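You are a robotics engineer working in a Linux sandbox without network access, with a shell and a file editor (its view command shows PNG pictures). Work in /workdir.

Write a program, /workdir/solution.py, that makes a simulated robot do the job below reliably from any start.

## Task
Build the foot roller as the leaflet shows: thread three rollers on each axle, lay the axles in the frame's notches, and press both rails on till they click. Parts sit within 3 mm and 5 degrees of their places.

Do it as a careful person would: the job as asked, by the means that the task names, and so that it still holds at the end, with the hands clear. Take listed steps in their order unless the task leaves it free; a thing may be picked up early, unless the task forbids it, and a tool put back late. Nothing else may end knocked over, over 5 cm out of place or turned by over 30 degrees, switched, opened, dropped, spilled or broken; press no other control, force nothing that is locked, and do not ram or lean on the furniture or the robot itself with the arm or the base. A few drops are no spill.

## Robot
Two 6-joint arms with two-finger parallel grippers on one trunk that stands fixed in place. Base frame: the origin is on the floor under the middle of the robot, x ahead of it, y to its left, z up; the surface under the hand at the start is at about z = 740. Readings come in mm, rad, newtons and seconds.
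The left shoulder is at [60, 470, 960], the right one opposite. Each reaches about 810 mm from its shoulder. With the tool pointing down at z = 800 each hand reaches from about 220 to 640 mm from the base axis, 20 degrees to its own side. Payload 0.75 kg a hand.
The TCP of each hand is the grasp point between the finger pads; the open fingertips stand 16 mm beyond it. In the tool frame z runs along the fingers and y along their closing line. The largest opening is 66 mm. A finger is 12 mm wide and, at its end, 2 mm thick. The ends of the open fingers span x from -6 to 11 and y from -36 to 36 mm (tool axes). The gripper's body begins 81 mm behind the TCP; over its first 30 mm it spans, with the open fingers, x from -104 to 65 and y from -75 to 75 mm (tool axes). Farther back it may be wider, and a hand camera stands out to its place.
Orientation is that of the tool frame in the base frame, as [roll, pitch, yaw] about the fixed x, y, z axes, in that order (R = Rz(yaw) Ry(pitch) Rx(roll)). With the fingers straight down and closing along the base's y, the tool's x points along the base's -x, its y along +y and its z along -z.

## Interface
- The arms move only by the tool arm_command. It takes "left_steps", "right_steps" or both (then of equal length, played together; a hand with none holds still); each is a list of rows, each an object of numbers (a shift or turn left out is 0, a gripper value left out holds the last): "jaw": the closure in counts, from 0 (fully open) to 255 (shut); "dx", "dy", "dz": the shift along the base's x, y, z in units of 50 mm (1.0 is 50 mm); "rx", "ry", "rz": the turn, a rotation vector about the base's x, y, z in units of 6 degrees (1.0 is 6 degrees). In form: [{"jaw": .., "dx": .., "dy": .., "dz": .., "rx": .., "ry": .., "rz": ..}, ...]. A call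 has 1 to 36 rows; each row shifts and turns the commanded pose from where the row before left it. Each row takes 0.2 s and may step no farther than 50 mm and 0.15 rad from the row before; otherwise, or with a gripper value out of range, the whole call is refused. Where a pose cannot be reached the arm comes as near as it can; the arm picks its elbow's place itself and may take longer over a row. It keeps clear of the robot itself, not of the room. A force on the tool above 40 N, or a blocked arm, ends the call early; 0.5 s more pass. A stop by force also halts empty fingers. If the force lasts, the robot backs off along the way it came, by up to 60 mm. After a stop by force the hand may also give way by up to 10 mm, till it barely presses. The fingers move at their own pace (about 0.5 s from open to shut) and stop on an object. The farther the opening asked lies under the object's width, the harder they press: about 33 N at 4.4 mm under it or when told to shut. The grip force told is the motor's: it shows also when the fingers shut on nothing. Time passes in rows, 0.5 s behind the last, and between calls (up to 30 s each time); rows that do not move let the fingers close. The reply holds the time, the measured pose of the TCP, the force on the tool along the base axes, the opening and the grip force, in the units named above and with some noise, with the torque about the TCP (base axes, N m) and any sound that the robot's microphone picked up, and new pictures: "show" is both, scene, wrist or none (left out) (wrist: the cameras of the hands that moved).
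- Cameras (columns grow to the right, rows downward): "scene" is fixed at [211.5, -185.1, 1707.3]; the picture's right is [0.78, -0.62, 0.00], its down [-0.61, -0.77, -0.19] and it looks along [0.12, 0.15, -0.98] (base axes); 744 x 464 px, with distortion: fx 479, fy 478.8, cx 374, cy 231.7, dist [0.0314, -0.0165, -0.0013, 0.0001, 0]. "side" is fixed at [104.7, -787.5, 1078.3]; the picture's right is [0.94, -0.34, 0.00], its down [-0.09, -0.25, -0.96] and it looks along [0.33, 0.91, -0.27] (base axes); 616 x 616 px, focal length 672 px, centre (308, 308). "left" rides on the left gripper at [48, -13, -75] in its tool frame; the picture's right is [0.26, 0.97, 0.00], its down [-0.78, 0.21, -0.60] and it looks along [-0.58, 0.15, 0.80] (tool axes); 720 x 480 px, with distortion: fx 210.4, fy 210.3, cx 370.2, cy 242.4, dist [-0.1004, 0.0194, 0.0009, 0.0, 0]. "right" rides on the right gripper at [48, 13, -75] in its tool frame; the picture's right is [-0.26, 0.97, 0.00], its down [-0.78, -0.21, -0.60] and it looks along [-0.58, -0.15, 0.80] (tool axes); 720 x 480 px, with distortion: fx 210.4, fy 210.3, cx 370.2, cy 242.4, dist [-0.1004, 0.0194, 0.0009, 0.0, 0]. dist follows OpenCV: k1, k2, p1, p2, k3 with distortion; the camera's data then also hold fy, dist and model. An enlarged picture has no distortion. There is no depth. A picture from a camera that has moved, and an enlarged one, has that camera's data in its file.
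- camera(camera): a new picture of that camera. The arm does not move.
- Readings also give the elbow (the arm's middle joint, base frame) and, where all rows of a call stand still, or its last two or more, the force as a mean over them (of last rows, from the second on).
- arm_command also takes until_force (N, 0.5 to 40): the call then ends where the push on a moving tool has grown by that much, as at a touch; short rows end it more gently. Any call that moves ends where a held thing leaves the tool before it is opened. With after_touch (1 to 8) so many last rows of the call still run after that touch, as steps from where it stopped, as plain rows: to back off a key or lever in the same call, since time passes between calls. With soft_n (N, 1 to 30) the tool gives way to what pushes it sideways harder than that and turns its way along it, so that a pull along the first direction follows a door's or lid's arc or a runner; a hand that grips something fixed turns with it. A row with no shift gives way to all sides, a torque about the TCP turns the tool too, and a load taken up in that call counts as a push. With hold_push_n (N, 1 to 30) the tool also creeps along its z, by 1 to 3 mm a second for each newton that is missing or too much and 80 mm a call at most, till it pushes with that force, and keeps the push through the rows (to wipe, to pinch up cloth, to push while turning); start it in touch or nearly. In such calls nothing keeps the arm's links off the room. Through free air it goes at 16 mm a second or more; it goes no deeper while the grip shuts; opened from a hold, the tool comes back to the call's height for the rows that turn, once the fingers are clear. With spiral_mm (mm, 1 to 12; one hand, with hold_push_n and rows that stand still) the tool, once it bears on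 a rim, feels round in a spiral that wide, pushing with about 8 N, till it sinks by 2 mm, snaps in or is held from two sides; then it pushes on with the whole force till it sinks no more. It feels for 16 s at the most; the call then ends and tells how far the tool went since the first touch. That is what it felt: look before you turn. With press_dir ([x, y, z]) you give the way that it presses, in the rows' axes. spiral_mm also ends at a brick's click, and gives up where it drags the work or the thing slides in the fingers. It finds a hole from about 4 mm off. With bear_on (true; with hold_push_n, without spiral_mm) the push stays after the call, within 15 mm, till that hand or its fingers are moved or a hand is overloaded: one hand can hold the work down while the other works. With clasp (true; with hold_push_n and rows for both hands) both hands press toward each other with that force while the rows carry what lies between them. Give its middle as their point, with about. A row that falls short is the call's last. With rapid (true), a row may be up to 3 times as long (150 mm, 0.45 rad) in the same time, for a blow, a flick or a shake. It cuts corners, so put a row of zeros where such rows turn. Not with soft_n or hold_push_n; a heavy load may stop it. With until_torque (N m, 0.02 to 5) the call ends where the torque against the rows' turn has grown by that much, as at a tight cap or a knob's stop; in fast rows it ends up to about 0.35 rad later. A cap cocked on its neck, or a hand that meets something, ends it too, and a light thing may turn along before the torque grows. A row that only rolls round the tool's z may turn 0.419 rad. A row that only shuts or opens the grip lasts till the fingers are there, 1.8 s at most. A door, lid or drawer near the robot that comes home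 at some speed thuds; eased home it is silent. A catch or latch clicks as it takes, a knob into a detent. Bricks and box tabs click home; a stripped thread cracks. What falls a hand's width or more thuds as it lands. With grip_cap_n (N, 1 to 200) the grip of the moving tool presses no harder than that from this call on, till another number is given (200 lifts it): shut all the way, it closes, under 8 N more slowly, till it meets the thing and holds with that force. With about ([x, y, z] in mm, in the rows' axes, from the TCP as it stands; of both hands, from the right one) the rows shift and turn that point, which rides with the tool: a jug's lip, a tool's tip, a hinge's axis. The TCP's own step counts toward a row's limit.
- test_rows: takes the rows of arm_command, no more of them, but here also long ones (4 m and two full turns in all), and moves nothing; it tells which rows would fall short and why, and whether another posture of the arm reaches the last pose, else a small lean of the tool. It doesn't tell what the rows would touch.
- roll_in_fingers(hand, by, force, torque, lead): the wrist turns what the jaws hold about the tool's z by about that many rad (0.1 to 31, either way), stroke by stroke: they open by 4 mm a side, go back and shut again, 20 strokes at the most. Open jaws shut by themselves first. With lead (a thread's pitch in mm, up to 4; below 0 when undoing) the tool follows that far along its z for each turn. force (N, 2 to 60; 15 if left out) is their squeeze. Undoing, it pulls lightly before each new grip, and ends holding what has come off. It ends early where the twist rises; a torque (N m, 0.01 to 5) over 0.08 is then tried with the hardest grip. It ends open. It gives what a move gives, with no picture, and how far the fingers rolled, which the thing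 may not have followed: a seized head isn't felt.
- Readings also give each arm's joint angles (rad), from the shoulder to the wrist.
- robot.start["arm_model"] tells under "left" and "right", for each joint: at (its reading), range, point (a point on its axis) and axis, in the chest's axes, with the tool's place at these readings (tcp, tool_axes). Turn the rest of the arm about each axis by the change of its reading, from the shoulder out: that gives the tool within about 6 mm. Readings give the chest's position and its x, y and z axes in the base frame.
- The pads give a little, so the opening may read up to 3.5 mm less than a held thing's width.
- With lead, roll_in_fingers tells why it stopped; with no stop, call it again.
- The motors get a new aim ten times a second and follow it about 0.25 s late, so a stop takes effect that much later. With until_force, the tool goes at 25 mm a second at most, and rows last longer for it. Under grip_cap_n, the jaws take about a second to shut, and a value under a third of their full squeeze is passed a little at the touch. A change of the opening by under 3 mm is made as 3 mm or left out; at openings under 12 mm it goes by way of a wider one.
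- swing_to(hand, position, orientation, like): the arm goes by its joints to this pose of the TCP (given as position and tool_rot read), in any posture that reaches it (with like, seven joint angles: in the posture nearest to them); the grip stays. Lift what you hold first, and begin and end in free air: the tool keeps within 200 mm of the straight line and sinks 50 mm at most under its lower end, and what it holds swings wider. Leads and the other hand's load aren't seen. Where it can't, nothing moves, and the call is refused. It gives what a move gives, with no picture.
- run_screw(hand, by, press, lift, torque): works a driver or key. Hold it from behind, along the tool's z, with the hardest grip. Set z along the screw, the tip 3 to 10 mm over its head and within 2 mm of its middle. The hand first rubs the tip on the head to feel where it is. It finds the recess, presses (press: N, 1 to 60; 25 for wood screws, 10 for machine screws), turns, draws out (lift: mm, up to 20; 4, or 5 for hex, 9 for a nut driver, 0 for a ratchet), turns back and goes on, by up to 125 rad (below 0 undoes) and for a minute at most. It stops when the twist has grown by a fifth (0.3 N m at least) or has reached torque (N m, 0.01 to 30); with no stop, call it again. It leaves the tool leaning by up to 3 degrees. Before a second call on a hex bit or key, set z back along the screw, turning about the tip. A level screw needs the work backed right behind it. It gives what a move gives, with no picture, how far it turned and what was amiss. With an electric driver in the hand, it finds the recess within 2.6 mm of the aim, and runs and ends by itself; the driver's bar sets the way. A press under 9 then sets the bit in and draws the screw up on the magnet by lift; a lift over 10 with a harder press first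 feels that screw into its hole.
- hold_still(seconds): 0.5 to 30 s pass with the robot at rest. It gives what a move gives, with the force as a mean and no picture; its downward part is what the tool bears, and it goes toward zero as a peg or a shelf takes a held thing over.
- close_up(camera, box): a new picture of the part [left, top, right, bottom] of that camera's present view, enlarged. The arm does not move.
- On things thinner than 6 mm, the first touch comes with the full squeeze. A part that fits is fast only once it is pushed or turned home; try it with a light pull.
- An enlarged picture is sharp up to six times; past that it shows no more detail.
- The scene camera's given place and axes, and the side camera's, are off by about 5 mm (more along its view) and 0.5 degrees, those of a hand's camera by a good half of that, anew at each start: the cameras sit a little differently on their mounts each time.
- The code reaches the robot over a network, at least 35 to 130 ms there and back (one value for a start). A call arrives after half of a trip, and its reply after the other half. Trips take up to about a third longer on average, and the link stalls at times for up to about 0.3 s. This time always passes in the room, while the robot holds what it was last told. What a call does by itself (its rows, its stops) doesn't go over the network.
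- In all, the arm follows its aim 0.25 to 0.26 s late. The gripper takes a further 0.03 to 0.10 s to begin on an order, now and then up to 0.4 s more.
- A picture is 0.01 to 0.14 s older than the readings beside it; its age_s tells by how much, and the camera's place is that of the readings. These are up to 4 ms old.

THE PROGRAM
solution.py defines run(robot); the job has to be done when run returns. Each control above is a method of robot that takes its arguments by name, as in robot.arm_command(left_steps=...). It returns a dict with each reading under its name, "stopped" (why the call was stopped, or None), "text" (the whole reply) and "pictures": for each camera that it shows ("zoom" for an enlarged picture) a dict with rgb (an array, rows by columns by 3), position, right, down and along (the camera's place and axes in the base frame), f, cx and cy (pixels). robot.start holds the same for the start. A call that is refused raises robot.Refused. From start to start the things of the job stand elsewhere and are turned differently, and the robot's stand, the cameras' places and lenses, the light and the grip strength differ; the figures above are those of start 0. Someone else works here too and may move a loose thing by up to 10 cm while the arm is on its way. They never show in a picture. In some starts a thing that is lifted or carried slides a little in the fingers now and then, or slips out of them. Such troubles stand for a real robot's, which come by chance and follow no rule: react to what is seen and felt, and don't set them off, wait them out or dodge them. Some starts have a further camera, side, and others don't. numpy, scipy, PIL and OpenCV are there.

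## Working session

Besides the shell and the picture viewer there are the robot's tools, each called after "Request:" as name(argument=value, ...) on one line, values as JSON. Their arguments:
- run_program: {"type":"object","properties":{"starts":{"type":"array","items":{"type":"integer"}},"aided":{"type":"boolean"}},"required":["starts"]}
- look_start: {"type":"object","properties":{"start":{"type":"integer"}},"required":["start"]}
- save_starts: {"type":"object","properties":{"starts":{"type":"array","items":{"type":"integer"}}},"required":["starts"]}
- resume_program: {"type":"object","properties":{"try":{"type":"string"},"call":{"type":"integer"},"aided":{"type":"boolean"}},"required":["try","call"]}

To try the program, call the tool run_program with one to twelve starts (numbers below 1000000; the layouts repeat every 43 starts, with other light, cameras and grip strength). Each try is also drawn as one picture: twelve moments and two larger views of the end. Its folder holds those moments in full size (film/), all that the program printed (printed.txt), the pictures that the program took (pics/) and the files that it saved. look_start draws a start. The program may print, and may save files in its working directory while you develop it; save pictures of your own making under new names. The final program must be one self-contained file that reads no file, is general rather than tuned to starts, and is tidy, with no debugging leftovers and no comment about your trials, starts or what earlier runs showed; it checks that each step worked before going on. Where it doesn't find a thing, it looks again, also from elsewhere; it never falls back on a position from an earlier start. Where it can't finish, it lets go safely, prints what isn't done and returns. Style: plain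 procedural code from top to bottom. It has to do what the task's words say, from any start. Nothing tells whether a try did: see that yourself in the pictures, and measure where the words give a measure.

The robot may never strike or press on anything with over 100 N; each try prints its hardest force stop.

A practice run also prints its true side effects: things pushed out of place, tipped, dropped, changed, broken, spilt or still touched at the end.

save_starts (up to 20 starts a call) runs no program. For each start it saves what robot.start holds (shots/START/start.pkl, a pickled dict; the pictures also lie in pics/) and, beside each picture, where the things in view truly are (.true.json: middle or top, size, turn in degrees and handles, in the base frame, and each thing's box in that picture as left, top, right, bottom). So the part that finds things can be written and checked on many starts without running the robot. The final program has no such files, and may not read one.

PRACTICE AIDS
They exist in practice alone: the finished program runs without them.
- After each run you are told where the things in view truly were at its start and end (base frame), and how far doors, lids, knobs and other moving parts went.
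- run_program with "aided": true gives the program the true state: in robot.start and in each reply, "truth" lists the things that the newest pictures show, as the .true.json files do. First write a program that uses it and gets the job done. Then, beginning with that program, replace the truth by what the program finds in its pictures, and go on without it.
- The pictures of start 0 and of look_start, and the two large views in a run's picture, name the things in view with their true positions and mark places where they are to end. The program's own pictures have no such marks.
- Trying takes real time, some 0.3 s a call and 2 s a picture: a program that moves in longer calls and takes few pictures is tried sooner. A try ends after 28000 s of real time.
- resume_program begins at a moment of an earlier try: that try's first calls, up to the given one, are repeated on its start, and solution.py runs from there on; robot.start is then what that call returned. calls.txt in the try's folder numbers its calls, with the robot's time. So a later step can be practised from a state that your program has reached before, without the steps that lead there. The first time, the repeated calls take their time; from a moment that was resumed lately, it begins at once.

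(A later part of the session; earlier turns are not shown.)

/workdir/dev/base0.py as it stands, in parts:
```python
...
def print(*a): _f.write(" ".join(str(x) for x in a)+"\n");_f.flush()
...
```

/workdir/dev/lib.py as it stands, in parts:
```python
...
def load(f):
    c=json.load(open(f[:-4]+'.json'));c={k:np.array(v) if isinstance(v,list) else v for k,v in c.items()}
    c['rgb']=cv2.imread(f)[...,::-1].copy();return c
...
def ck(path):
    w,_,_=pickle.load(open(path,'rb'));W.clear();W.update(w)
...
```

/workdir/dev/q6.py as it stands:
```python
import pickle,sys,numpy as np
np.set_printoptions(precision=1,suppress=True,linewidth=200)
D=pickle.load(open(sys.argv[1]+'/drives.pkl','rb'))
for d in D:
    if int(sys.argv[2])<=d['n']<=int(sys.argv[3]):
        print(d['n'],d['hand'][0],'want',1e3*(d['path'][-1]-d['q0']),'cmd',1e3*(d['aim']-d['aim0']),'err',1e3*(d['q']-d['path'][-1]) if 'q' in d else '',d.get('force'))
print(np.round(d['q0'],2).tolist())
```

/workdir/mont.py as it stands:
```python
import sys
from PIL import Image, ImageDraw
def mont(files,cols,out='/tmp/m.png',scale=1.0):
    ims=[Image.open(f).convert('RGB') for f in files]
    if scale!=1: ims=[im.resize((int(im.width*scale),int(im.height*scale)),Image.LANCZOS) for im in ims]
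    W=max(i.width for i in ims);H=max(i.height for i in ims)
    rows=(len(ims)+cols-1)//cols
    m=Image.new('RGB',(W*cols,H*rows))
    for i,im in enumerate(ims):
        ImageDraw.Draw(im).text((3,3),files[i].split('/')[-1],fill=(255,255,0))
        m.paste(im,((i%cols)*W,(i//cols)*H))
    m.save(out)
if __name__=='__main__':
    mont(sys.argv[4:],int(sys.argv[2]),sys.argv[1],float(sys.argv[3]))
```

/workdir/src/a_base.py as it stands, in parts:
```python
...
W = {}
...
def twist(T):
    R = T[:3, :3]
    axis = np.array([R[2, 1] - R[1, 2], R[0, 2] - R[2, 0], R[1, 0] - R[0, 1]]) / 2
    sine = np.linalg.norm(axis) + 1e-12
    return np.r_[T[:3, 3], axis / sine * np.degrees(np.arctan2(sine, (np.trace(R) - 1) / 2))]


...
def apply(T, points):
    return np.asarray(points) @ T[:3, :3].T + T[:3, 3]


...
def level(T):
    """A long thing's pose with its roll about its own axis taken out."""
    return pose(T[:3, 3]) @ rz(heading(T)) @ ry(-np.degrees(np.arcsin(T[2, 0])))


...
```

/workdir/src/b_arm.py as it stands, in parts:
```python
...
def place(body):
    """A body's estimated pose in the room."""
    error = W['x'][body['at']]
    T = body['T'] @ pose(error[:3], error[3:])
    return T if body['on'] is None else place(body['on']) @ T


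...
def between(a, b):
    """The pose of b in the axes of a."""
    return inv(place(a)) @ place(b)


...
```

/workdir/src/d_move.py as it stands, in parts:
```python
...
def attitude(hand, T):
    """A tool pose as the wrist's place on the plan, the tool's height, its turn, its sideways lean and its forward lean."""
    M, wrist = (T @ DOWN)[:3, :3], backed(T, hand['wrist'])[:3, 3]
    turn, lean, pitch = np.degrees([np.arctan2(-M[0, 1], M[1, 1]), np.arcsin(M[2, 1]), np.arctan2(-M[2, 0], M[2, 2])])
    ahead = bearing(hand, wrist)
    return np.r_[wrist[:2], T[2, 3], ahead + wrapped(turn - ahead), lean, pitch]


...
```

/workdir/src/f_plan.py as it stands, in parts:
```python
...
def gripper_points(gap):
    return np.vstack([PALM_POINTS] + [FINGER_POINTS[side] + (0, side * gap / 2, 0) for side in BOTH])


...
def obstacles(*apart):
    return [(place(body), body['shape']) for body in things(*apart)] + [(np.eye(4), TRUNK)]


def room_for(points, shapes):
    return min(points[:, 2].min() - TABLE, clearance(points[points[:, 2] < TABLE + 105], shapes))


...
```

```bash
cd /workdir && awk '$1>=410 && $1<=430' runs/033_start52/out.txt | cut -c1-210 | head -12; echo ...; grep "offsets" runs/033_start{52,57,71,66,50}/out.txt | cut -c11-80 | tr '\n' ';'; echo; awk '$1>=678 && $1<=830' runs/033_start57/out.txt | grep "TRUE\|PLAN\|search\|   at \|grasp\|TROUB" | cut -c1-150 | sed 's/command < //g' | grep -v "@\[7\|@\[6" | head -50
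```

```text
412 grasp left axle miss [ 0.4 -0.8 0.1] gap 6.8
415 look 106 right f210 *fin:0/8 *fin:8/14 *fin:30/31 *fin:31/31 rac:8/8 fra:48/55 sta:16/21 rai:25/31 rai:16/17 *axl:26/56
419 post [276.2 -1.2 893.6 66.6 0. -48. ] 4.5
421 look 107 right f919 *fin:8/18 *fin:16/28 *fin:69/73 *fin:13/21 rac:54/54 kno:12/12 rib:0/3 rib:35/36 *axl:25/117 axl:6/10
422 look 108 scene f1697 *fin:2/3 rac:130/132 smo:3/3 kno:34/36 rib:3/3 *axl:40/41 axl:6/7 axl:4/7
423 look 109 left f210 *fin:28/28 *fin:12/16 rac:59/59 fra:50/55 kno:2/2 *axl:14/29
423 TRUE axle [419.0, 375.0, 821.0] 42.0 92 est-true [ 4.5 -0.1 1.3] hd 179.2 pitch 1.0
423 TROUBLE the ribbed is no longer where it was | confirm < skewer < thread_axles
423 CKPT trouble cpu 41
428 search ribbed scene 165 1.59/0.81@[100. 70. 28. 0. 0.] 1.22/0.50@[-53. 70. 28. 0. 0.]
428 CKPT thread cpu 41
428 PLAN axle cost 0.9 take left[280. 490. 952. -0. 0. -11.] off 28 put left[359. 375. 778. -0. -0. -12.] off 28
...
tart52/out.txt:483 offsets [ -0.4 -45.7 45.2];tart52/out.txt:503 offsets [ 0.1 -46.2 45.6];tart52/out.txt:523 offsets [ -0.3 -45.6 46.1];tart52/out.txt:540 offsets [ -2.8 -47.9 44.3];tart52/out.txt:567 offsets [ -1.1 -48.7 44.7];tart52/out.txt:584 offsets [ -2.6 53.5 -48. ];tart57/out.txt:521 offsets [ -0.9 -47.3 45.1];tart57/out.txt:573 offsets [ -0.5 -46.2 44.9];tart57/out.txt:589 offsets [ 45.1 -0. -46.2];tart57/out.txt:639 offsets [ 45.2 0.8 -46.2];tart57/out.txt:666 offsets [ 0.3 46.3 -45.3];tart57/out.txt:691 offsets [ 0.9 47.9 -48.2];tart57/out.txt:741 offsets [ -1.8 46.7 -52.8];tart57/out.txt:749 offsets [ -8.5 38.3 -57.3];tart57/out.txt:767 offsets [ -9.7 35.8 -55.7];tart57/out.txt:789 offsets [-10.4 35.5 -55.9];tart57/out.txt:806 offsets [ -9.5 36.3 -56.6];tart57/out.txt:890 offsets [ 0.8 -45.4 46.7];tart57/out.txt:913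 offsets [ 1.6 -45. 46.7];tart71/out.txt:534 offsets [ -1.2 -47.4 44.5];tart71/out.txt:558 offsets [ 0.1 -46.5 45.7];tart71/out.txt:604 offsets [ 0.3 -45.7 45.8];tart71/out.txt:620 offsets [ 45.8 0.4 -45.7];tart71/out.txt:645 offsets [ 46.9 0.5 -45.8];tart71/out.txt:662 offsets [ 47.6 1.1 -45.6];tart71/out.txt:689 offsets [ 48.2 2.3 -46.1];tart71/out.txt:710 offsets [ -0.8 -46.5 44.9];tart71/out.txt:728 offsets [ -1.8 -49.2 44.7];tart71/out.txt:744 offsets [ -1.9 -48. 44.4];tart71/out.txt:767 offsets [ -1.5 -47.6 45.3];tart66/out.txt:466 offsets [ 0.9 -44.5 47.3];tart66/out.txt:488 offsets [ 1.2 -44.6 48.2];tart66/out.txt:510 offsets [-46. -0.2 45.8];tart66/out.txt:535 offsets [-46. 0.3 46.2];tart66/out.txt:557 offsets [ -0. -45.5 46.6];tart66/out.txt:583 offsets [ 0.4 -45.4 47.1];tart50/out.txt:513 offsets [ -1.3 44.3 -47.2];tart50/out.txt:539 offsets [ -1.2 44.7 -47.1];tart50/out.txt:557 offsets [-45.3 0.3 46.1];tart50/out.txt:586 offsets [-45.5 1.1 47.7];tart50/out.txt:610 offsets [-45.3 2.2 48.4];tart50/out.txt:626 offsets [ 0.8 46.7 -44.8];tart50/out.txt:658 offsets [ 1.1 46.4 -45.3];
681 TROUBLE the axle slipped out of the fingers | drive < move < travel < bring_over < seat < lay_axles
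684 search axle scene 165 1.13/0.59@[532. -40. 786. 2. 0.]
685 search axle scene 480 1.08/0.56@[531. -41. 773. 2. 0.]
687 search axle right 260 0.96/0.35@[529. -57. 780. 2. 0.]
689 search axle scene 165 1.17/0.63@[532. -40. 786. 2. 0.]
691 PLAN axle cost 5.1 take right[444. -51. 792. 180. -0. 23.] off 0 put right[448. -52. 785. 180. 0. 24.] off 0
703 grasp right axle miss [-0.2 0.4 1. ] gap 33.5
704 TROUBLE the axle did not come between the fingers | grasp < take_hold < fetch < fetch < seat < lay_axles
709 search axle scene 165 0.88/0.41@[529. -39. 782. 2. 0.]
710 search axle scene 480 0.97/0.54@[528. -40. 782. 2. 0.]
712 search axle right 260 0.81/0.29@[527. -60. 782. 2. 0.]
714 search axle scene 165 0.90/0.44@[529. -39. 782. 2. 0.]
715 search axle scene 480 0.94/0.50@[528. -40. 782. 2. 0.]
717 search axle right 260 0.65/0.17@[533. -55. 794. 2. 0.]
719 search axle scene 165 0.91/0.44@[529. -39. 782. 2. 0.]
720 search axle scene 480 0.98/0.54@[528. -40. 782. 2. 0.]
723 search axle left 260 0.74/0.30@[527. -41. 782. -2. 0.]
725 search axle scene 165 0.92/0.51@[529. -49. 782. -2. 0.] 0.58/0.27@[544. -47. 779. -30. 0.]
726 search axle scene 480 0.96/0.56@[528. -50. 782. 2. 0.] 0.60/0.29@[544. -51. 786. -26. 0.]
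728 search axle left 260 0.80/0.26@[520. -20. 789. -2. 0.]
730 search axle scene 165 0.85/0.40@[529. -39. 782. 2. 0.]
731 search axle scene 480 0.91/0.47@[528. -40. 782. 2. 0.]
732 TROUBLE the axle cannot be found | find_lost < survey
734 search axle scene 165 0.98/0.42@[529. -39. 782. 2. 0.]
735 search axle scene 480 1.04/0.50@[528. -40. 782. 2. 0.]
737 search axle right 260 0.93/0.31@[527. -56. 782. 2. 0.]
739 search axle scene 165 1.28/0.72@[533. -42. 793. -6. 0.]
741 PLAN axle cost 9.2 take right[459. -89. 800. 179. -12. 18.] off 0 put left[449. 82. 776. -0. -0. -12.] off 46 give right[ 443. -139. 867. -20. 38.
743 TROUBLE the axle is no longer where it was | confirm < grasp < take_hold < fetch < fetch < lay < rethread < lay_axles
748 search axle scene 165 1.24/0.79@[536. -44. 788. -6. 0.]
749 PLAN axle cost 10.3 take right[415. -51. 793. 180. -0. 24.] off -34 put left[415. 82. 777. -0. -0. -36.] off -0 give right[ 442. -139. 868. -40. 2
760 grasp right axle miss [-0.4 -0.4 -0.2] gap 0.0
761 TROUBLE the axle did not come between the fingers | grasp < take_hold < fetch < fetch < lay < rethread < lay_axles
766 search axle scene 165 1.16/0.77@[548. -43. 773. -6. 0.]
767 PLAN axle cost 13.7 take right[392. -19. 780. -1. -12. -49.] off 0 put left[419. 82. 777. -0. -0. -24.] off 34 give right[ 421. -105. 871. 100. 25
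781 grasp right axle miss [-0.2 0.5 0.3] gap 37.8
784 TROUBLE stopped in row 5 (right hand): the force on the tool passed its limit at 40 N (the readings are from after the stop); the commanded pose i
788 search axle scene 165 1.20/0.65@[546. -47. 773. -6. 0.] 0.65/0.23@[543. -47. 772. 22. 0.]
789 PLAN axle cost 12.8 take right[413. -18. 776. 179. 12. 37.] off 0 put left[461. 82. 776. -0. -0. -12.] off 34 give right[ 443. -139. 867. -20. 38.
798 grasp right axle miss [ 0.8 -0.3 0.5] gap 37.2
800 TROUBLE the axle slipped out of the fingers | drive < move < fetch < fetch < lay < rethread < lay_axles
805 search axle scene 165 1.13/0.61@[543. -56. 772. 2. 0.] 0.60/0.20@[541. -55. 778. -26. 0.]
806 PLAN axle cost 14.9 take right[414. -17. 776. 178. 12. 37.] off 0 put left[ 375. 82. 772. -180. 0. 36.] off 34 give right[418. -80. 868. -0. 25. 2
816 grasp right axle miss [-0.3 0.4 -0.3] gap 36.3
822 TRUE axle [328.0, -4.0, 873.0] 104.0 83 est-true [ 0.6 -2.1 -1.1] hd -177.5 pitch 7.0
```

```bash
cd /workdir && grep "INJECT\|TROUBLE" runs/033_start71/out.txt | cut -c1-130| sed 's/command < //g' | awk '{printf "%s | ", $0} END {print ""}' | cut -c1-1500; n=$(grep "INJECT rail\|the rail slipped" runs/033_start71/out.txt | head -1 | awk '{print $1}'); awk -v n=$n '$1>=n' runs/033_start71/out.txt | grep "TRUE\|PLAN\|search\|   at \|grasp\|TROUB\|sits\|DRAG" | cut -c1-200 | sed 's/command < //g' | head -32
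```

```text
119 INJECT smooth None | 122 TROUBLE the smooth slipped out of the fingers | drive < move < travel < bring_over < lay < move_roller < t | 139 TROUBLE stopped in row 2 (left hand): the force on the tool passed its limit at 40 N (the readings are from after the stop); t | 447 TROUBLE the axle slipped out of the fingers | drive < move < fetch < fetch < skewer < thread_axles | 549 INJECT axle ('ribbed', 'knobbly', 'ribbed') | 552 TROUBLE the axle slipped out of the fingers | drive < move < travel < hand_over < fetch < fetch < seat < l | 640 TROUBLE the axle slipped out of the fingers | drive < move < fetch < fetch < seat < lay_axles | 654 INJECT axle ('knobbly', 'smooth', 'knobbly') | 657 TROUBLE the axle slipped out of the fingers | drive < move < fetch < fetch < seat < lay_axles | 723 TROUBLE the axle slipped out of the fingers | drive < move < fetch < fetch < seat < lay_axles | 736 INJECT axle ('ribbed', 'knobbly', 'ribbed') | 739 TROUBLE the axle slipped out of the fingers | drive < move < travel < bring_over < seat < lay_axles | 807 INJECT rail None | 810 TROUBLE the rail slipped out of the fingers | drive < move < fetch < fetch < seat < fit_rails | 967 TROUBLE the rail does not go into its place | seat < fit_rails | 1036 TROUBLE the rail does not go into its place | seat < fit_rails | 1063 TROUBLE something is in the way of the right hand | settle < hover < seat < fit_rails | 1067 TROUBLE the right hand did not get where it was sent | move < travel < bring_over < lay < set_
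807 grasp right rail miss [-0.2 0.4 -1.3] gap 14.8
810 TROUBLE the rail slipped out of the fingers | drive < move < fetch < fetch < seat < fit_rails
814 search rail scene 480 1.68/0.89@[ 354. -231. 747. -82. 0.] 0.43/0.11@[ 358. -230. 748. -82. 90.] 0.83/0.51@[ 349. -233. 748. -86. -90.] 0.83/0.50@[ 634. 152. 764. -90. -180.]
815 PLAN rail cost 1.9 take right[ 358. -255. 762. 96. -0. 0.] off 28 put right[ 398. -117. 806. 87. 0. 0.] off 28
824 grasp right rail miss [-0.5 -0.1 0.7] gap 15.1
831 TRUE rail [405.0, -91.0, 841.0] 87.0 1 est-true [-2.3 -2.4 -0.6] hd -93.7 pitch 0.3
836 TRUE rail [402.0, -92.0, 822.0] 87.0 1 est-true [-2.6 -2.2 -0.5] hd -93.4 pitch 0.1
840 TRUE rail [401.0, -92.0, 803.0] 87.0 1 est-true [-2.7 -2.5 0.5] hd -93.5 pitch 0.2
851 TRUE rail [401.0, -91.0, 793.0] 87.0 0 est-true [-1.9 -2.3 -0.4] hd -93.4 pitch -0.5
851 sits [[ 75.4 -0.2 2.2] [-74.6 -0.3 1. ]]
856 TRUE rail [401.0, -91.0, 793.0] 87.0 0 est-true [-2.5 -2.7 0.2] hd -93.3 pitch -0.1
856 TRUE frame [480.0, -96.0, 766.0] -93.0 0 est-true [-2.4 -2.5 0.1] hd 86.6 pitch 0.0
856 sits [[ 75. 0.4 2.3] [-75. 0.1 2. ]]
870 TRUE rail [401.0, -91.0, 792.0] 87.0 0 est-true [-2.4 -2.5 0.5] hd -93.2 pitch -0.1
870 TRUE frame [480.0, -96.0, 766.0] -93.0 0 est-true [-2.2 -2.5 0.1] hd 86.6 pitch 0.0
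870 DRAG [-30. 0. 0.] 617.4475930527511 0.9159771283700011
880 grasp right frame miss [-0.1 0.8 -0.3] gap 15.1
885 TRUE frame [456.0, -102.0, 766.0] -95.0 0 est-true [-2. -2.7 0. ] hd 84.7 pitch -0.0
885 PLAN rail cost 2.6 take right[333. 19. 763. 75. 0. -12.] off -29 put right[ 526. -180. 806. 85. -0. -12.] off -29
896 grasp right rail miss [ 0.3 0.3 -0.9] gap 15.1
903 TRUE rail [539.0, -49.0, 848.0] -95.0 1 est-true [ -7.5 -61.9 -2. ] hd 84.7 pitch 1.4
909 TRUE rail [539.0, -49.0, 821.0] -95.0 0 est-true [ -7. -62. -0.4] hd 84.9 pitch 0.3
918 TRUE rail [539.0, -51.0, 802.0] -95.0 1 est-true [ -7.3 -61.6 0.1] hd 84.7 pitch -0.3
925 TRUE rail [541.0, -50.0, 798.0] -95.0 3 est-true [ -8. -60.1 -3.7] hd 84.6 pitch 3.6
925 sits [[-72.9 -0.1 -1.4] [ 76.8 -0.4 7.8]]
929 TRUE rail [540.0, -51.0, 802.0] -95.0 1 est-true [ -7.4 -59.4 0.1] hd 84.6 pitch -0.1
936 TRUE rail [541.0, -53.0, 798.0] -96.0 3 est-true [ -7.8 -56.8 -3.8] hd 84.4 pitch 3.6
936 sits [[-72.6 -0.1 -1.5] [ 77.1 -0.7 7.9]]
943 TRUE rail [540.0, -53.0, 804.0] -95.0 0 est-true [ -7.4 -56.1 -0.5] hd 84.7 pitch 0.5
954 TRUE rail [539.0, -55.0, 797.0] -95.0 3 est-true [ -6.7 -54.3 -2.5] hd 84.7 pitch 3.6
954 sits [[-72.3 0. -1.2] [ 77.4 -0.2 8.1]]
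958 TRUE rail [537.0, -57.0, 803.0] -95.0 0 est-true [ -6.1 -53.7 0.5] hd 85.1 pitch 0.2
```

```bash
cd /workdir && grep "search rail\|TRUE rail" runs/033_start71/out.txt | head -4 | cut -c1-200; awk '$1>=883 && $1<=910' runs/033_start71/out.txt | grep look | cut -c1-250 | sed 's/\*fin:[0-9/]* //g'; ls runs/033_start71/pics | awk -F_ '$1>=884 && $1<=905' | grep png | tr '\n' ' '
```

```text
  8 search rail scene 480 1.65/0.81@[350. 88. 747. 74. 0.] 1.64/0.84@[ 358. -233. 747. -78. 0.]
 10 search rail scene 480 1.73/0.92@[ 358. -231. 747. -78. 0.]
 38 TRUE rail [352.0, 87.0, 747.0] -105.0 0 est-true [ 0.2 -3.4 0.4] hd 74.9 pitch -0.1
 38 TRUE rail [360.0, -230.0, 747.0] 101.0 0 est-true [-0.4 -3.5 0.5] hd -78.7 pitch 0.0
884 look 227 scene f2185 rac:82/82 fra:193/202 sta:7/7 rai:54/56 kno:36/36 smo:11/11 kno:17/17 rib:25/28 rib:21/21 rib:25/28
885 look 228 right f210 rac:26/26 fra:43/47 sta:18/20 rai:16/25 rai:73/82 kno:7/8 kno:19/20 smo:12/12 kno:9/10 rib:12/13 rib:2/3 rib:1/2 rib:10/25
888 look 229 right f210 rac:45/45 fra:41/41 rai:41/67 rai:29/31 kno:1/2 kno:12/15 rib:21/22 rib:10/12
890 look 230 right f210 rac:40/40 fra:39/44 rai:44/83 rai:24/25 kno:1/2 rib:4/5
901 look 231 left f660 fra:76/90 sta:28/31 *rai:115/196 kno:36/40 kno:15/15 smo:17/17 kno:22/22 rib:33/36 rib:33/38
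902 look 232 scene f2066 rac:54/54 fra:117/121 sta:55/59 *rai:111/128 kno:9/9 kno:5/5 kno:7/7 rib:13/14 rib:24/26 rib:2/8
903 look 233 right f210 rac:13/14 fra:11/27 sta:3/4 *rai:37/72 rai:37/38 kno:30/30 kno:8/9 smo:24/24 kno:18/21 kno:7/8 rib:20/28 rib:12/15 rib:10/12 rib:6/8 axl:0/2
907 look 234 left f683 fra:102/118 sta:27/29 *rai:140/210 kno:40/46 kno:31/32 smo:37/37 kno:33/39 rib:40/44 rib:30/40
908 look 235 scene f2105 rac:57/57 fra:68/72 sta:43/44 *rai:67/77 kno:11/11 kno:6/6 kno:9/9 rib:6/7 rib:1/1 rib:25/28 rib:2/11
909 look 236 right f210 rac:13/14 fra:14/33 sta:9/11 *rai:36/72 rai:21/37 kno:23/25 kno:17/19 smo:24/24 kno:17/19 kno:2/4 rib:21/33 rib:10/12 rib:2/3 rib:10/12
886_zoom.png 887_zoom.png 888_right.png 891_zoom.png 892_zoom.png 893_right.png 895_zoom.png 896_zoom.png 897_right.png 
```

```bash
cd /workdir && python3 dev/q6.py runs/033_start71 1061 1069 | cut -c1-210; python3 dev/q6.py runs/033_start46 234 240 | cut -c1-210;  python3 dev/q6.py runs/033_start46 342 347 | cut -c1-210; awk '$1>=1060' runs/033_start71/out.txt | grep PLAN | cut -c1-200
```

```text
1062 r want [  3.8  24.3  15.4 -12.8  -1.9   3.9] cmd [  3.8  57.8   3.1 -13.    1.7   2.8] err [  1.3  13.1   0.8  -5.6 -12.5   0.7] [-10.7  -8.5   3.3]
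1063 r want [ -1.3 -12.7  -1.6   5.5  12.8  -1. ] cmd [ -5.3 -43.4 -15.5   8.3  15.3  -4.8] err [ -1.3   6.9 -45.1  -0.8  27.  -10.9] [-6.4 -5.1 -3.1]
1064 l want [-1192.8 -1023.1  1011.9   602.5   476.3 -1072.6] cmd [-1195.  -1020.8  1017.2   599.8   464.3 -1068.3] err [  6.7  -4.9 -33.3  18.2  40.    5.5] [ 0.2 -0.4 -6.5]
1065 r want [  -0.    25.9 -155.4   -6.2  126.6  -28.1] cmd [  -1.    62.3 -163.3  -10.5  125.5  -33.7] err [  0.2  -7.8  33.4  -0.7 -28.2   4.5] [-12.  -10.1   0.2]
1066 r want [ -743.2 -1570.2  2049.3   195.7  -376.1   788.8] cmd [ -743.2 -1572.8  2074.2   197.3  -383.5   790.1] err [ 46.5 -12.8  17.8  -6.2  24.9  60. ] [ 8.8  0.2 -0.7]
1067 r want [ 1129.1  1645.3 -2189.7   -36.4   516.5  -216.1] cmd [ 1152.   1641.8 -2198.9   -38.6   517.5  -184.1] err [-46.3 -12.1   2.9   6.8  16.2  45.9] [-1.7 -3.4  2.1]
1068 r want [-1129.2 -1618.3  2171.1    34.6  -546.2   109.9] cmd [-1131.4 -1601.4  2165.3    32.8  -542.9   107.9] err [ 19.6   4.3 -12.5  -2.2  30.3  19. ] [ 1.9  0.7 -6.1]
1069 r want [ 1156.   1626.2 -2161.5   -39.2   499.8  -174.8] cmd [ 1166.3  1626.8 -2164.4   -40.2   501.3  -169. ] err [-12.9 -42.2 111.7   1.3 -83.2  -4.4] [0.4 0.2 2.9]
[-0.05, -0.39, 2.35, -0.05, 1.47, -0.07]
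234 l want [-4.8  0.2  1.4 -2.8  3.2  3.6] cmd [-3.3 -0.1  1.1 -2.   2.2  6.8] err [ 4.8 -0.  -1.4  2.9 -3.4 -3.7] [  8.9 -23.    6.7]
235 l want [ -4.8  20.1   4.   -1.6 -18.8  -0.5] cmd [ -3.3  20.    3.7  -0.7 -26.2  -1.1] err [  4.6 -24.9   5.6   2.1   6.1   3.8] [  6.9 -19.7  19.4]
237 l want [-15.8 -58.2 -63.1  -7.9 121.9   7.5] cmd [-12.3 -97.2 -78.9  -2.3 104.4  14.6] err [-39.9  34.3  -0.4 -15.7  11.6  10.4] [ 3.5 -6.2 -7.2]
238 l want [ -14.1  -31.7 -109.5   -5.1  141.5    8.8] cmd [ -16.3  -48.  -116.9   -6.8  144.7   10.8] err [ -2.3   5.  -40.3  -0.8  19.2   0.3] [ 0.3 -2.3 -7.7]
239 l want [ -982.1 -1208.2  1416.1  -155.2  -328.8  2137.8] cmd [ -982.8 -1177.5  1417.8  -156.3  -324.2  2137.9] err [ 64.1  29.6 -52.1 -36.3  89.4  63.4] [ 9.2  0.4 -0.8]
[1.17, 0.35, 1.82, -0.21, 1.01, -1.79]
342 l want [ -0.3  83.5   7.4 -20.9 -83.4  32.2] cmd [ -0.1  82.6   8.9 -22.6 -85.6  32.6] err [ 60.9 -12.1   8.    9.5  -5.9   5.4] [-11.3  -4.3   9.1]
343 l want [-60.8  12.3  -7.9  -9.3   5.8  -5.2] cmd [-32.6   8.6 -17.   -6.5  10.1  -7.6] err [63.1  0.2  2.2 16.3  5.   1. ] [-21.9   8.2   8.7]
344 l want [-63.1  -0.1  -2.2 -16.2  -5.1  -0.9] cmd [-28.    0.1  -1.6 -11.3  -9.5  -0.6] err [62.6  1.6 -5.6 18.3 -1.1 -3.8] [-23.7   2.7   9.8]
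345 l want [  19.1 -122.    -4.6   30.   126.4  -22.6] cmd [  58.2 -147.7   -7.7   39.7  132.   -23.7] err [-83.3   3.4  -4.2 -39.5   5.5   9. ] [ 0.6 -0.6 -8. ]
346 l want [  23.1 -105.3  -31.6   25.8  137.4  -18.8] cmd [  25.3 -117.5  -39.1   27.8  140.4  -20.8] err [  2.5  -2.6 -14.7   3.5   2.2  -3.8] [ 1.1 -0.8 -8.2]
347 l want [-1296.6  -665.7   493.5   224.1   244.2 -1415.9] cmd [-1300.2  -631.9   487.9   227.    245.3 -1417. ] err [ -0.2   2.7 -12.3  36.2  45.2  -6.7] [-6.7 -1.2 -4.5]
[1.17, 0.35, 1.82, -0.21, 1.01, -1.79]
1066 PLAN rail cost 2.5 take right[ 194. -484. 948. -1. 0. -11.] off -29 put right[333. 20. 763. 75. 0. -12.] off -29
1068 PLAN rail cost 2.6 take right[ 201. -488. 952. -0. 0. -10.] off -29 put right[333. 20. 763. 75. 0. -12.] off -29
```

```bash
cd /workdir && python3 - <<'EOF'
import pickle,glob,numpy as np
np.set_printoptions(precision=0,suppress=True,linewidth=200)
for pat in ('030','032','033'):
    E=[]
    for d in sorted(glob.glob(f'runs/{pat}_start*')):
        D=pickle.load(open(d+'/drives.pkl','rb'))
        e=np.array([[1e3*abs((x['q']-x['path'][-1])[0]),1e3*abs((x['path'][-1]-x['q0'])[0]),x['rows'],1e3*((x['q']-x['path'][-1])*np.sign(x['path'][-1]-x['q0']))[0]] for x in D if 'q' in x])
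        big=e[e[:,1]>600]
        print(d[-11:],len(big),'j1 lag pct',np.percentile(big[:,3],(0,10,50,90,100)))
EOF
python3 - <<'EOF'
import pickle,numpy as np
np.set_printoptions(precision=0,suppress=True,linewidth=200)
D=pickle.load(open('/workdir/runs/033_start71/drives.pkl','rb'))
for x in D:
    if x['n'] in (1066,1067): print(x['rows'],1e3*np.diff(x['path'],axis=0)[:,0])
EOF
```

```text
030_start55 13 j1 lag pct [-11.  -7.   5.  10.  11.]
030_start58 10 j1 lag pct [-15. -13.  -5.   7.   8.]
030_start65 10 j1 lag pct [-9. -4.  3.  5.  7.]
030_start68 21 j1 lag pct [-21. -20.  -7.   4.  10.]
030_start75 14 j1 lag pct [-1. -0.  4. 13. 16.]
030_start78 13 j1 lag pct [-15. -12.   0.   4.  12.]
030_start80 10 j1 lag pct [-15.  -9.   6.   9.  10.]
030_start84 13 j1 lag pct [-15. -14.  -6.  -2.  -0.]
032_start43 22 j1 lag pct [-42. -38.  -3.   3.  11.]
032_start46 16 j1 lag pct [-28. -23.   3.  11.  15.]
032_start49 15 j1 lag pct [-10.  -6.   2.  14.  24.]
032_start60 23 j1 lag pct [-27.  -9.  -3.  10.  14.]
033_start46 31 j1 lag pct [-64. -11.   3.  15.  22.]
033_start50 50 j1 lag pct [-23. -13.   4.  12.  20.]
033_start52 76 j1 lag pct [-17. -12.   3.   7.  13.]
033_start57 79 j1 lag pct [-34. -24.  -5.   5.  21.]
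033_start66 47 j1 lag pct [-28. -10.   5.  15.  24.]
033_start71 64 j1 lag pct [-54. -37.  -3.   5.  11.]
19 [ -8. -12. -15. -19. -24. -29. -35. -42. -49. -57. -65. -71. -74. -73. -68. -56. -41.]
27 [52. 63. 73. 80. 84. 84. 82. 77. 71. 63. 56. 49. 43. 37. 32. 28. 24. 20. 17. 14. 12. 10.  8.  6.  4.]
```

```bash
cd /workdir && n=$(grep STOP runs/033_start66/out.txt | head -1 | awk '{print $1}'); awk -v n=$n '$1>=n-14 && $1<=n+4' runs/033_start66/out.txt | sed 's/command < //g;s/\*fin:[0-9/]* //g;s/the force on.*measured one//' | cut -c1-220; python3 dev/q6.py runs/033_start66 $((n-5)) $n | cut -c1-200;  awk '$1>=122 && $1<=139' runs/033_start71/out.txt | grep -v look | sed 's/command < //g;s/the force on.*measured one//' | cut -c1-200
```

```text
301 push -28.0 [-0.5 -1.2 -2.4 -0.3 0.2 0.1]
302 push -24.0 [-0.9 -0.4 -1.3 -0.4 0.2 -0.1]
303 push -22.0 [-2.2 -0.4 -0.5 -0.1 -0.1 -0.4]
306 look 77 left f210 rac:33/33 fra:18/18 kno:13/13 kno:29/29 kno:8/8 kno:1/1 rib:16/20 rib:2/2 rib:7/7 rib:7/7 axl:6/6
306 TRUE ribbed [522.0, 155.0, 768.0] -90.0 90 est-true [ 1.8 -2.6 -0.9] hd 0.1 pitch -0.3
306 TRUE knobbly [476.0, 155.0, 768.0] -90.0 90 est-true [ 1.2 -2.7 -0.7] hd 0.1 pitch -0.3
306 TRUE ribbed [430.0, 155.0, 768.0] -90.0 90 est-true [ 1.8 -2.8 -0.4] hd 0.1 pitch -0.3
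306 PLAN axle cost 6.7 take right[ 357. -274. 772. 0. 0. -12.] off -28 put left[254. 152. 778. 0. -0. -12.] off 28 give right[217. -88. 870. 100. -38. -12.] off -28 left[442. 88. 870. -80. -38. -12.] off 28
311 look 78 right f210 rac:1/1 fra:50/55 sta:73/76 axl:41/44 axl:55/59
313 look 79 right f210 fra:26/30 sta:55/60 axl:38/47 axl:61/69
314 STOP stopped in row 4 (right hand): 
314 TROUBLE stopped in row 4 (right hand):  | drive < move < grasp < take_hold < fetch < fetch < skewer < thread_axles
314 CKPT trouble cpu 31
317 CKPT thread cpu 31
317 PLAN axle cost 6.8 take right[ 357. -274. 771. 0. 0. -12.] off -28 put left[254. 152. 778. 0. -0. -12.] off 28 give right[217. -88. 870. 100. -38. -12.] off -28 left[442. 88. 870. -80. -38. -12.] off 28
309 r want [ 696.1  609.  -270.5 -185.8 -472.9  828.1] cmd [ 699.2  608.9 -272.6 -185.6 -479.4  825.8] err [  9.1 -12.7  26.3  -0.2 -19.2  -2. ] [-7.1 -4.7  1.4]
310 r want [ -9.1  76.   -1.5 -20.5 -67.   28.5] cmd [-10.8  71.8   7.3 -20.6 -72.8  27.9] err [ -0.   -0.3   0.8  -1.1 -13.5  -6.9] [-1.7 -0.5  4.8]
312 r want [ -9.2 104.2  -5.9 -27.3 -82.9  35.3] cmd [ -9.2 103.5  -4.5 -27.6 -86.9  33.3] err [ 0.1 -0.7  6.1 -0.4 -5.8 -1.3] [-3.1 -1.8  3.5]
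314 r want [ -8.2  74.6 -20.  -22.8 -53.2  19.1] cmd [ -8.1  73.9 -17.4 -22.9 -54.9  18.7] err  None
[0.61, 0.57, 1.26, 0.04, 1.32, -1.03]
122 at [614.4 224.3 843.4]
122 TROUBLE the smooth slipped out of the fingers | drive < move < travel < bring_over < lay < move_roller < thread_axles
122 CKPT trouble cpu 21
126 search smooth scene 165 1.79/0.87@[598. 190. 769. 0. 0.] 1.28/0.42@[597. 190. 769. 30. 0.] 1.39/0.53@[597. 189. 769. -30. 0.] 1.29/0.46@[595. 189. 769. -70. 0.]
126 CKPT thread cpu 21
126 PLAN smooth cost 17.8 take left[601. 313. 778. -0. -36. -0.] off 0 put left[439. 81. 776. -0. -0. -0.] off 0
139 STOP stopped in row 2 (left hand): 
139 TROUBLE stopped in row 2 (left hand):  | drive < settle < grasp < take_hold < fetch < fetch < lay < move_roller < thread_axles
139 CKPT trouble cpu 22
```

```bash
cd /workdir && cat > /tmp/r.py <<'EOF'
exec(open('dev/lib.py').read())
ck('runs/033_start66/ck_trouble_314.pkl')
h=W['hands'][1];print(h['force'],h['gap'])
ax=min([a for a in W['axles'] if not a['row']],key=lambda a:np.linalg.norm(place(a)[:3,3]-place(h)[:3,3]))
print('axle in stand',twist(between(W['stand'],ax)),'hand in stand',between(W['stand'],h)[:3,3])
pts=gripper_points(26);sh=obstacles(ax)
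for (c,g) in ax['grips'][14:]:
    T=level(place(ax))@g
    if T[0,0]<0: print(round((g@[4,0,8,1])[0]),attitude(h,T)[5].round(),room_for(apply(T,pts),sh).round(1),end=' | ')
EOF
python3 /tmp/r.py; python3 mont.py /tmp/m.png 2 0.6 runs/033_start66/look078.jpg runs/033_start66/look079.jpg
```

```text
[1.  0.4 5.8] 25.3
axle in stand [ 1.45 -0.65 22.73 -0.02  0.32 -0.14] hand in stand [-30.46  -1.31  40.61]
28 0.0 0.1 | 28 12.0 0.8 | 28 -12.0 0.4 | 28 24.0 0.6 | 28 -24.0 -0.7 | 28 36.0 -0.5 | 28 -36.0 -0.3 | -28 0.0 3.4 | -28 12.0 2.9 | -28 -12.0 3.5 | -28 24.0 1.9 | -28 -24.0 2.2 | -28 36.0 1.2 | -28 -36.0 2.5 | 
```

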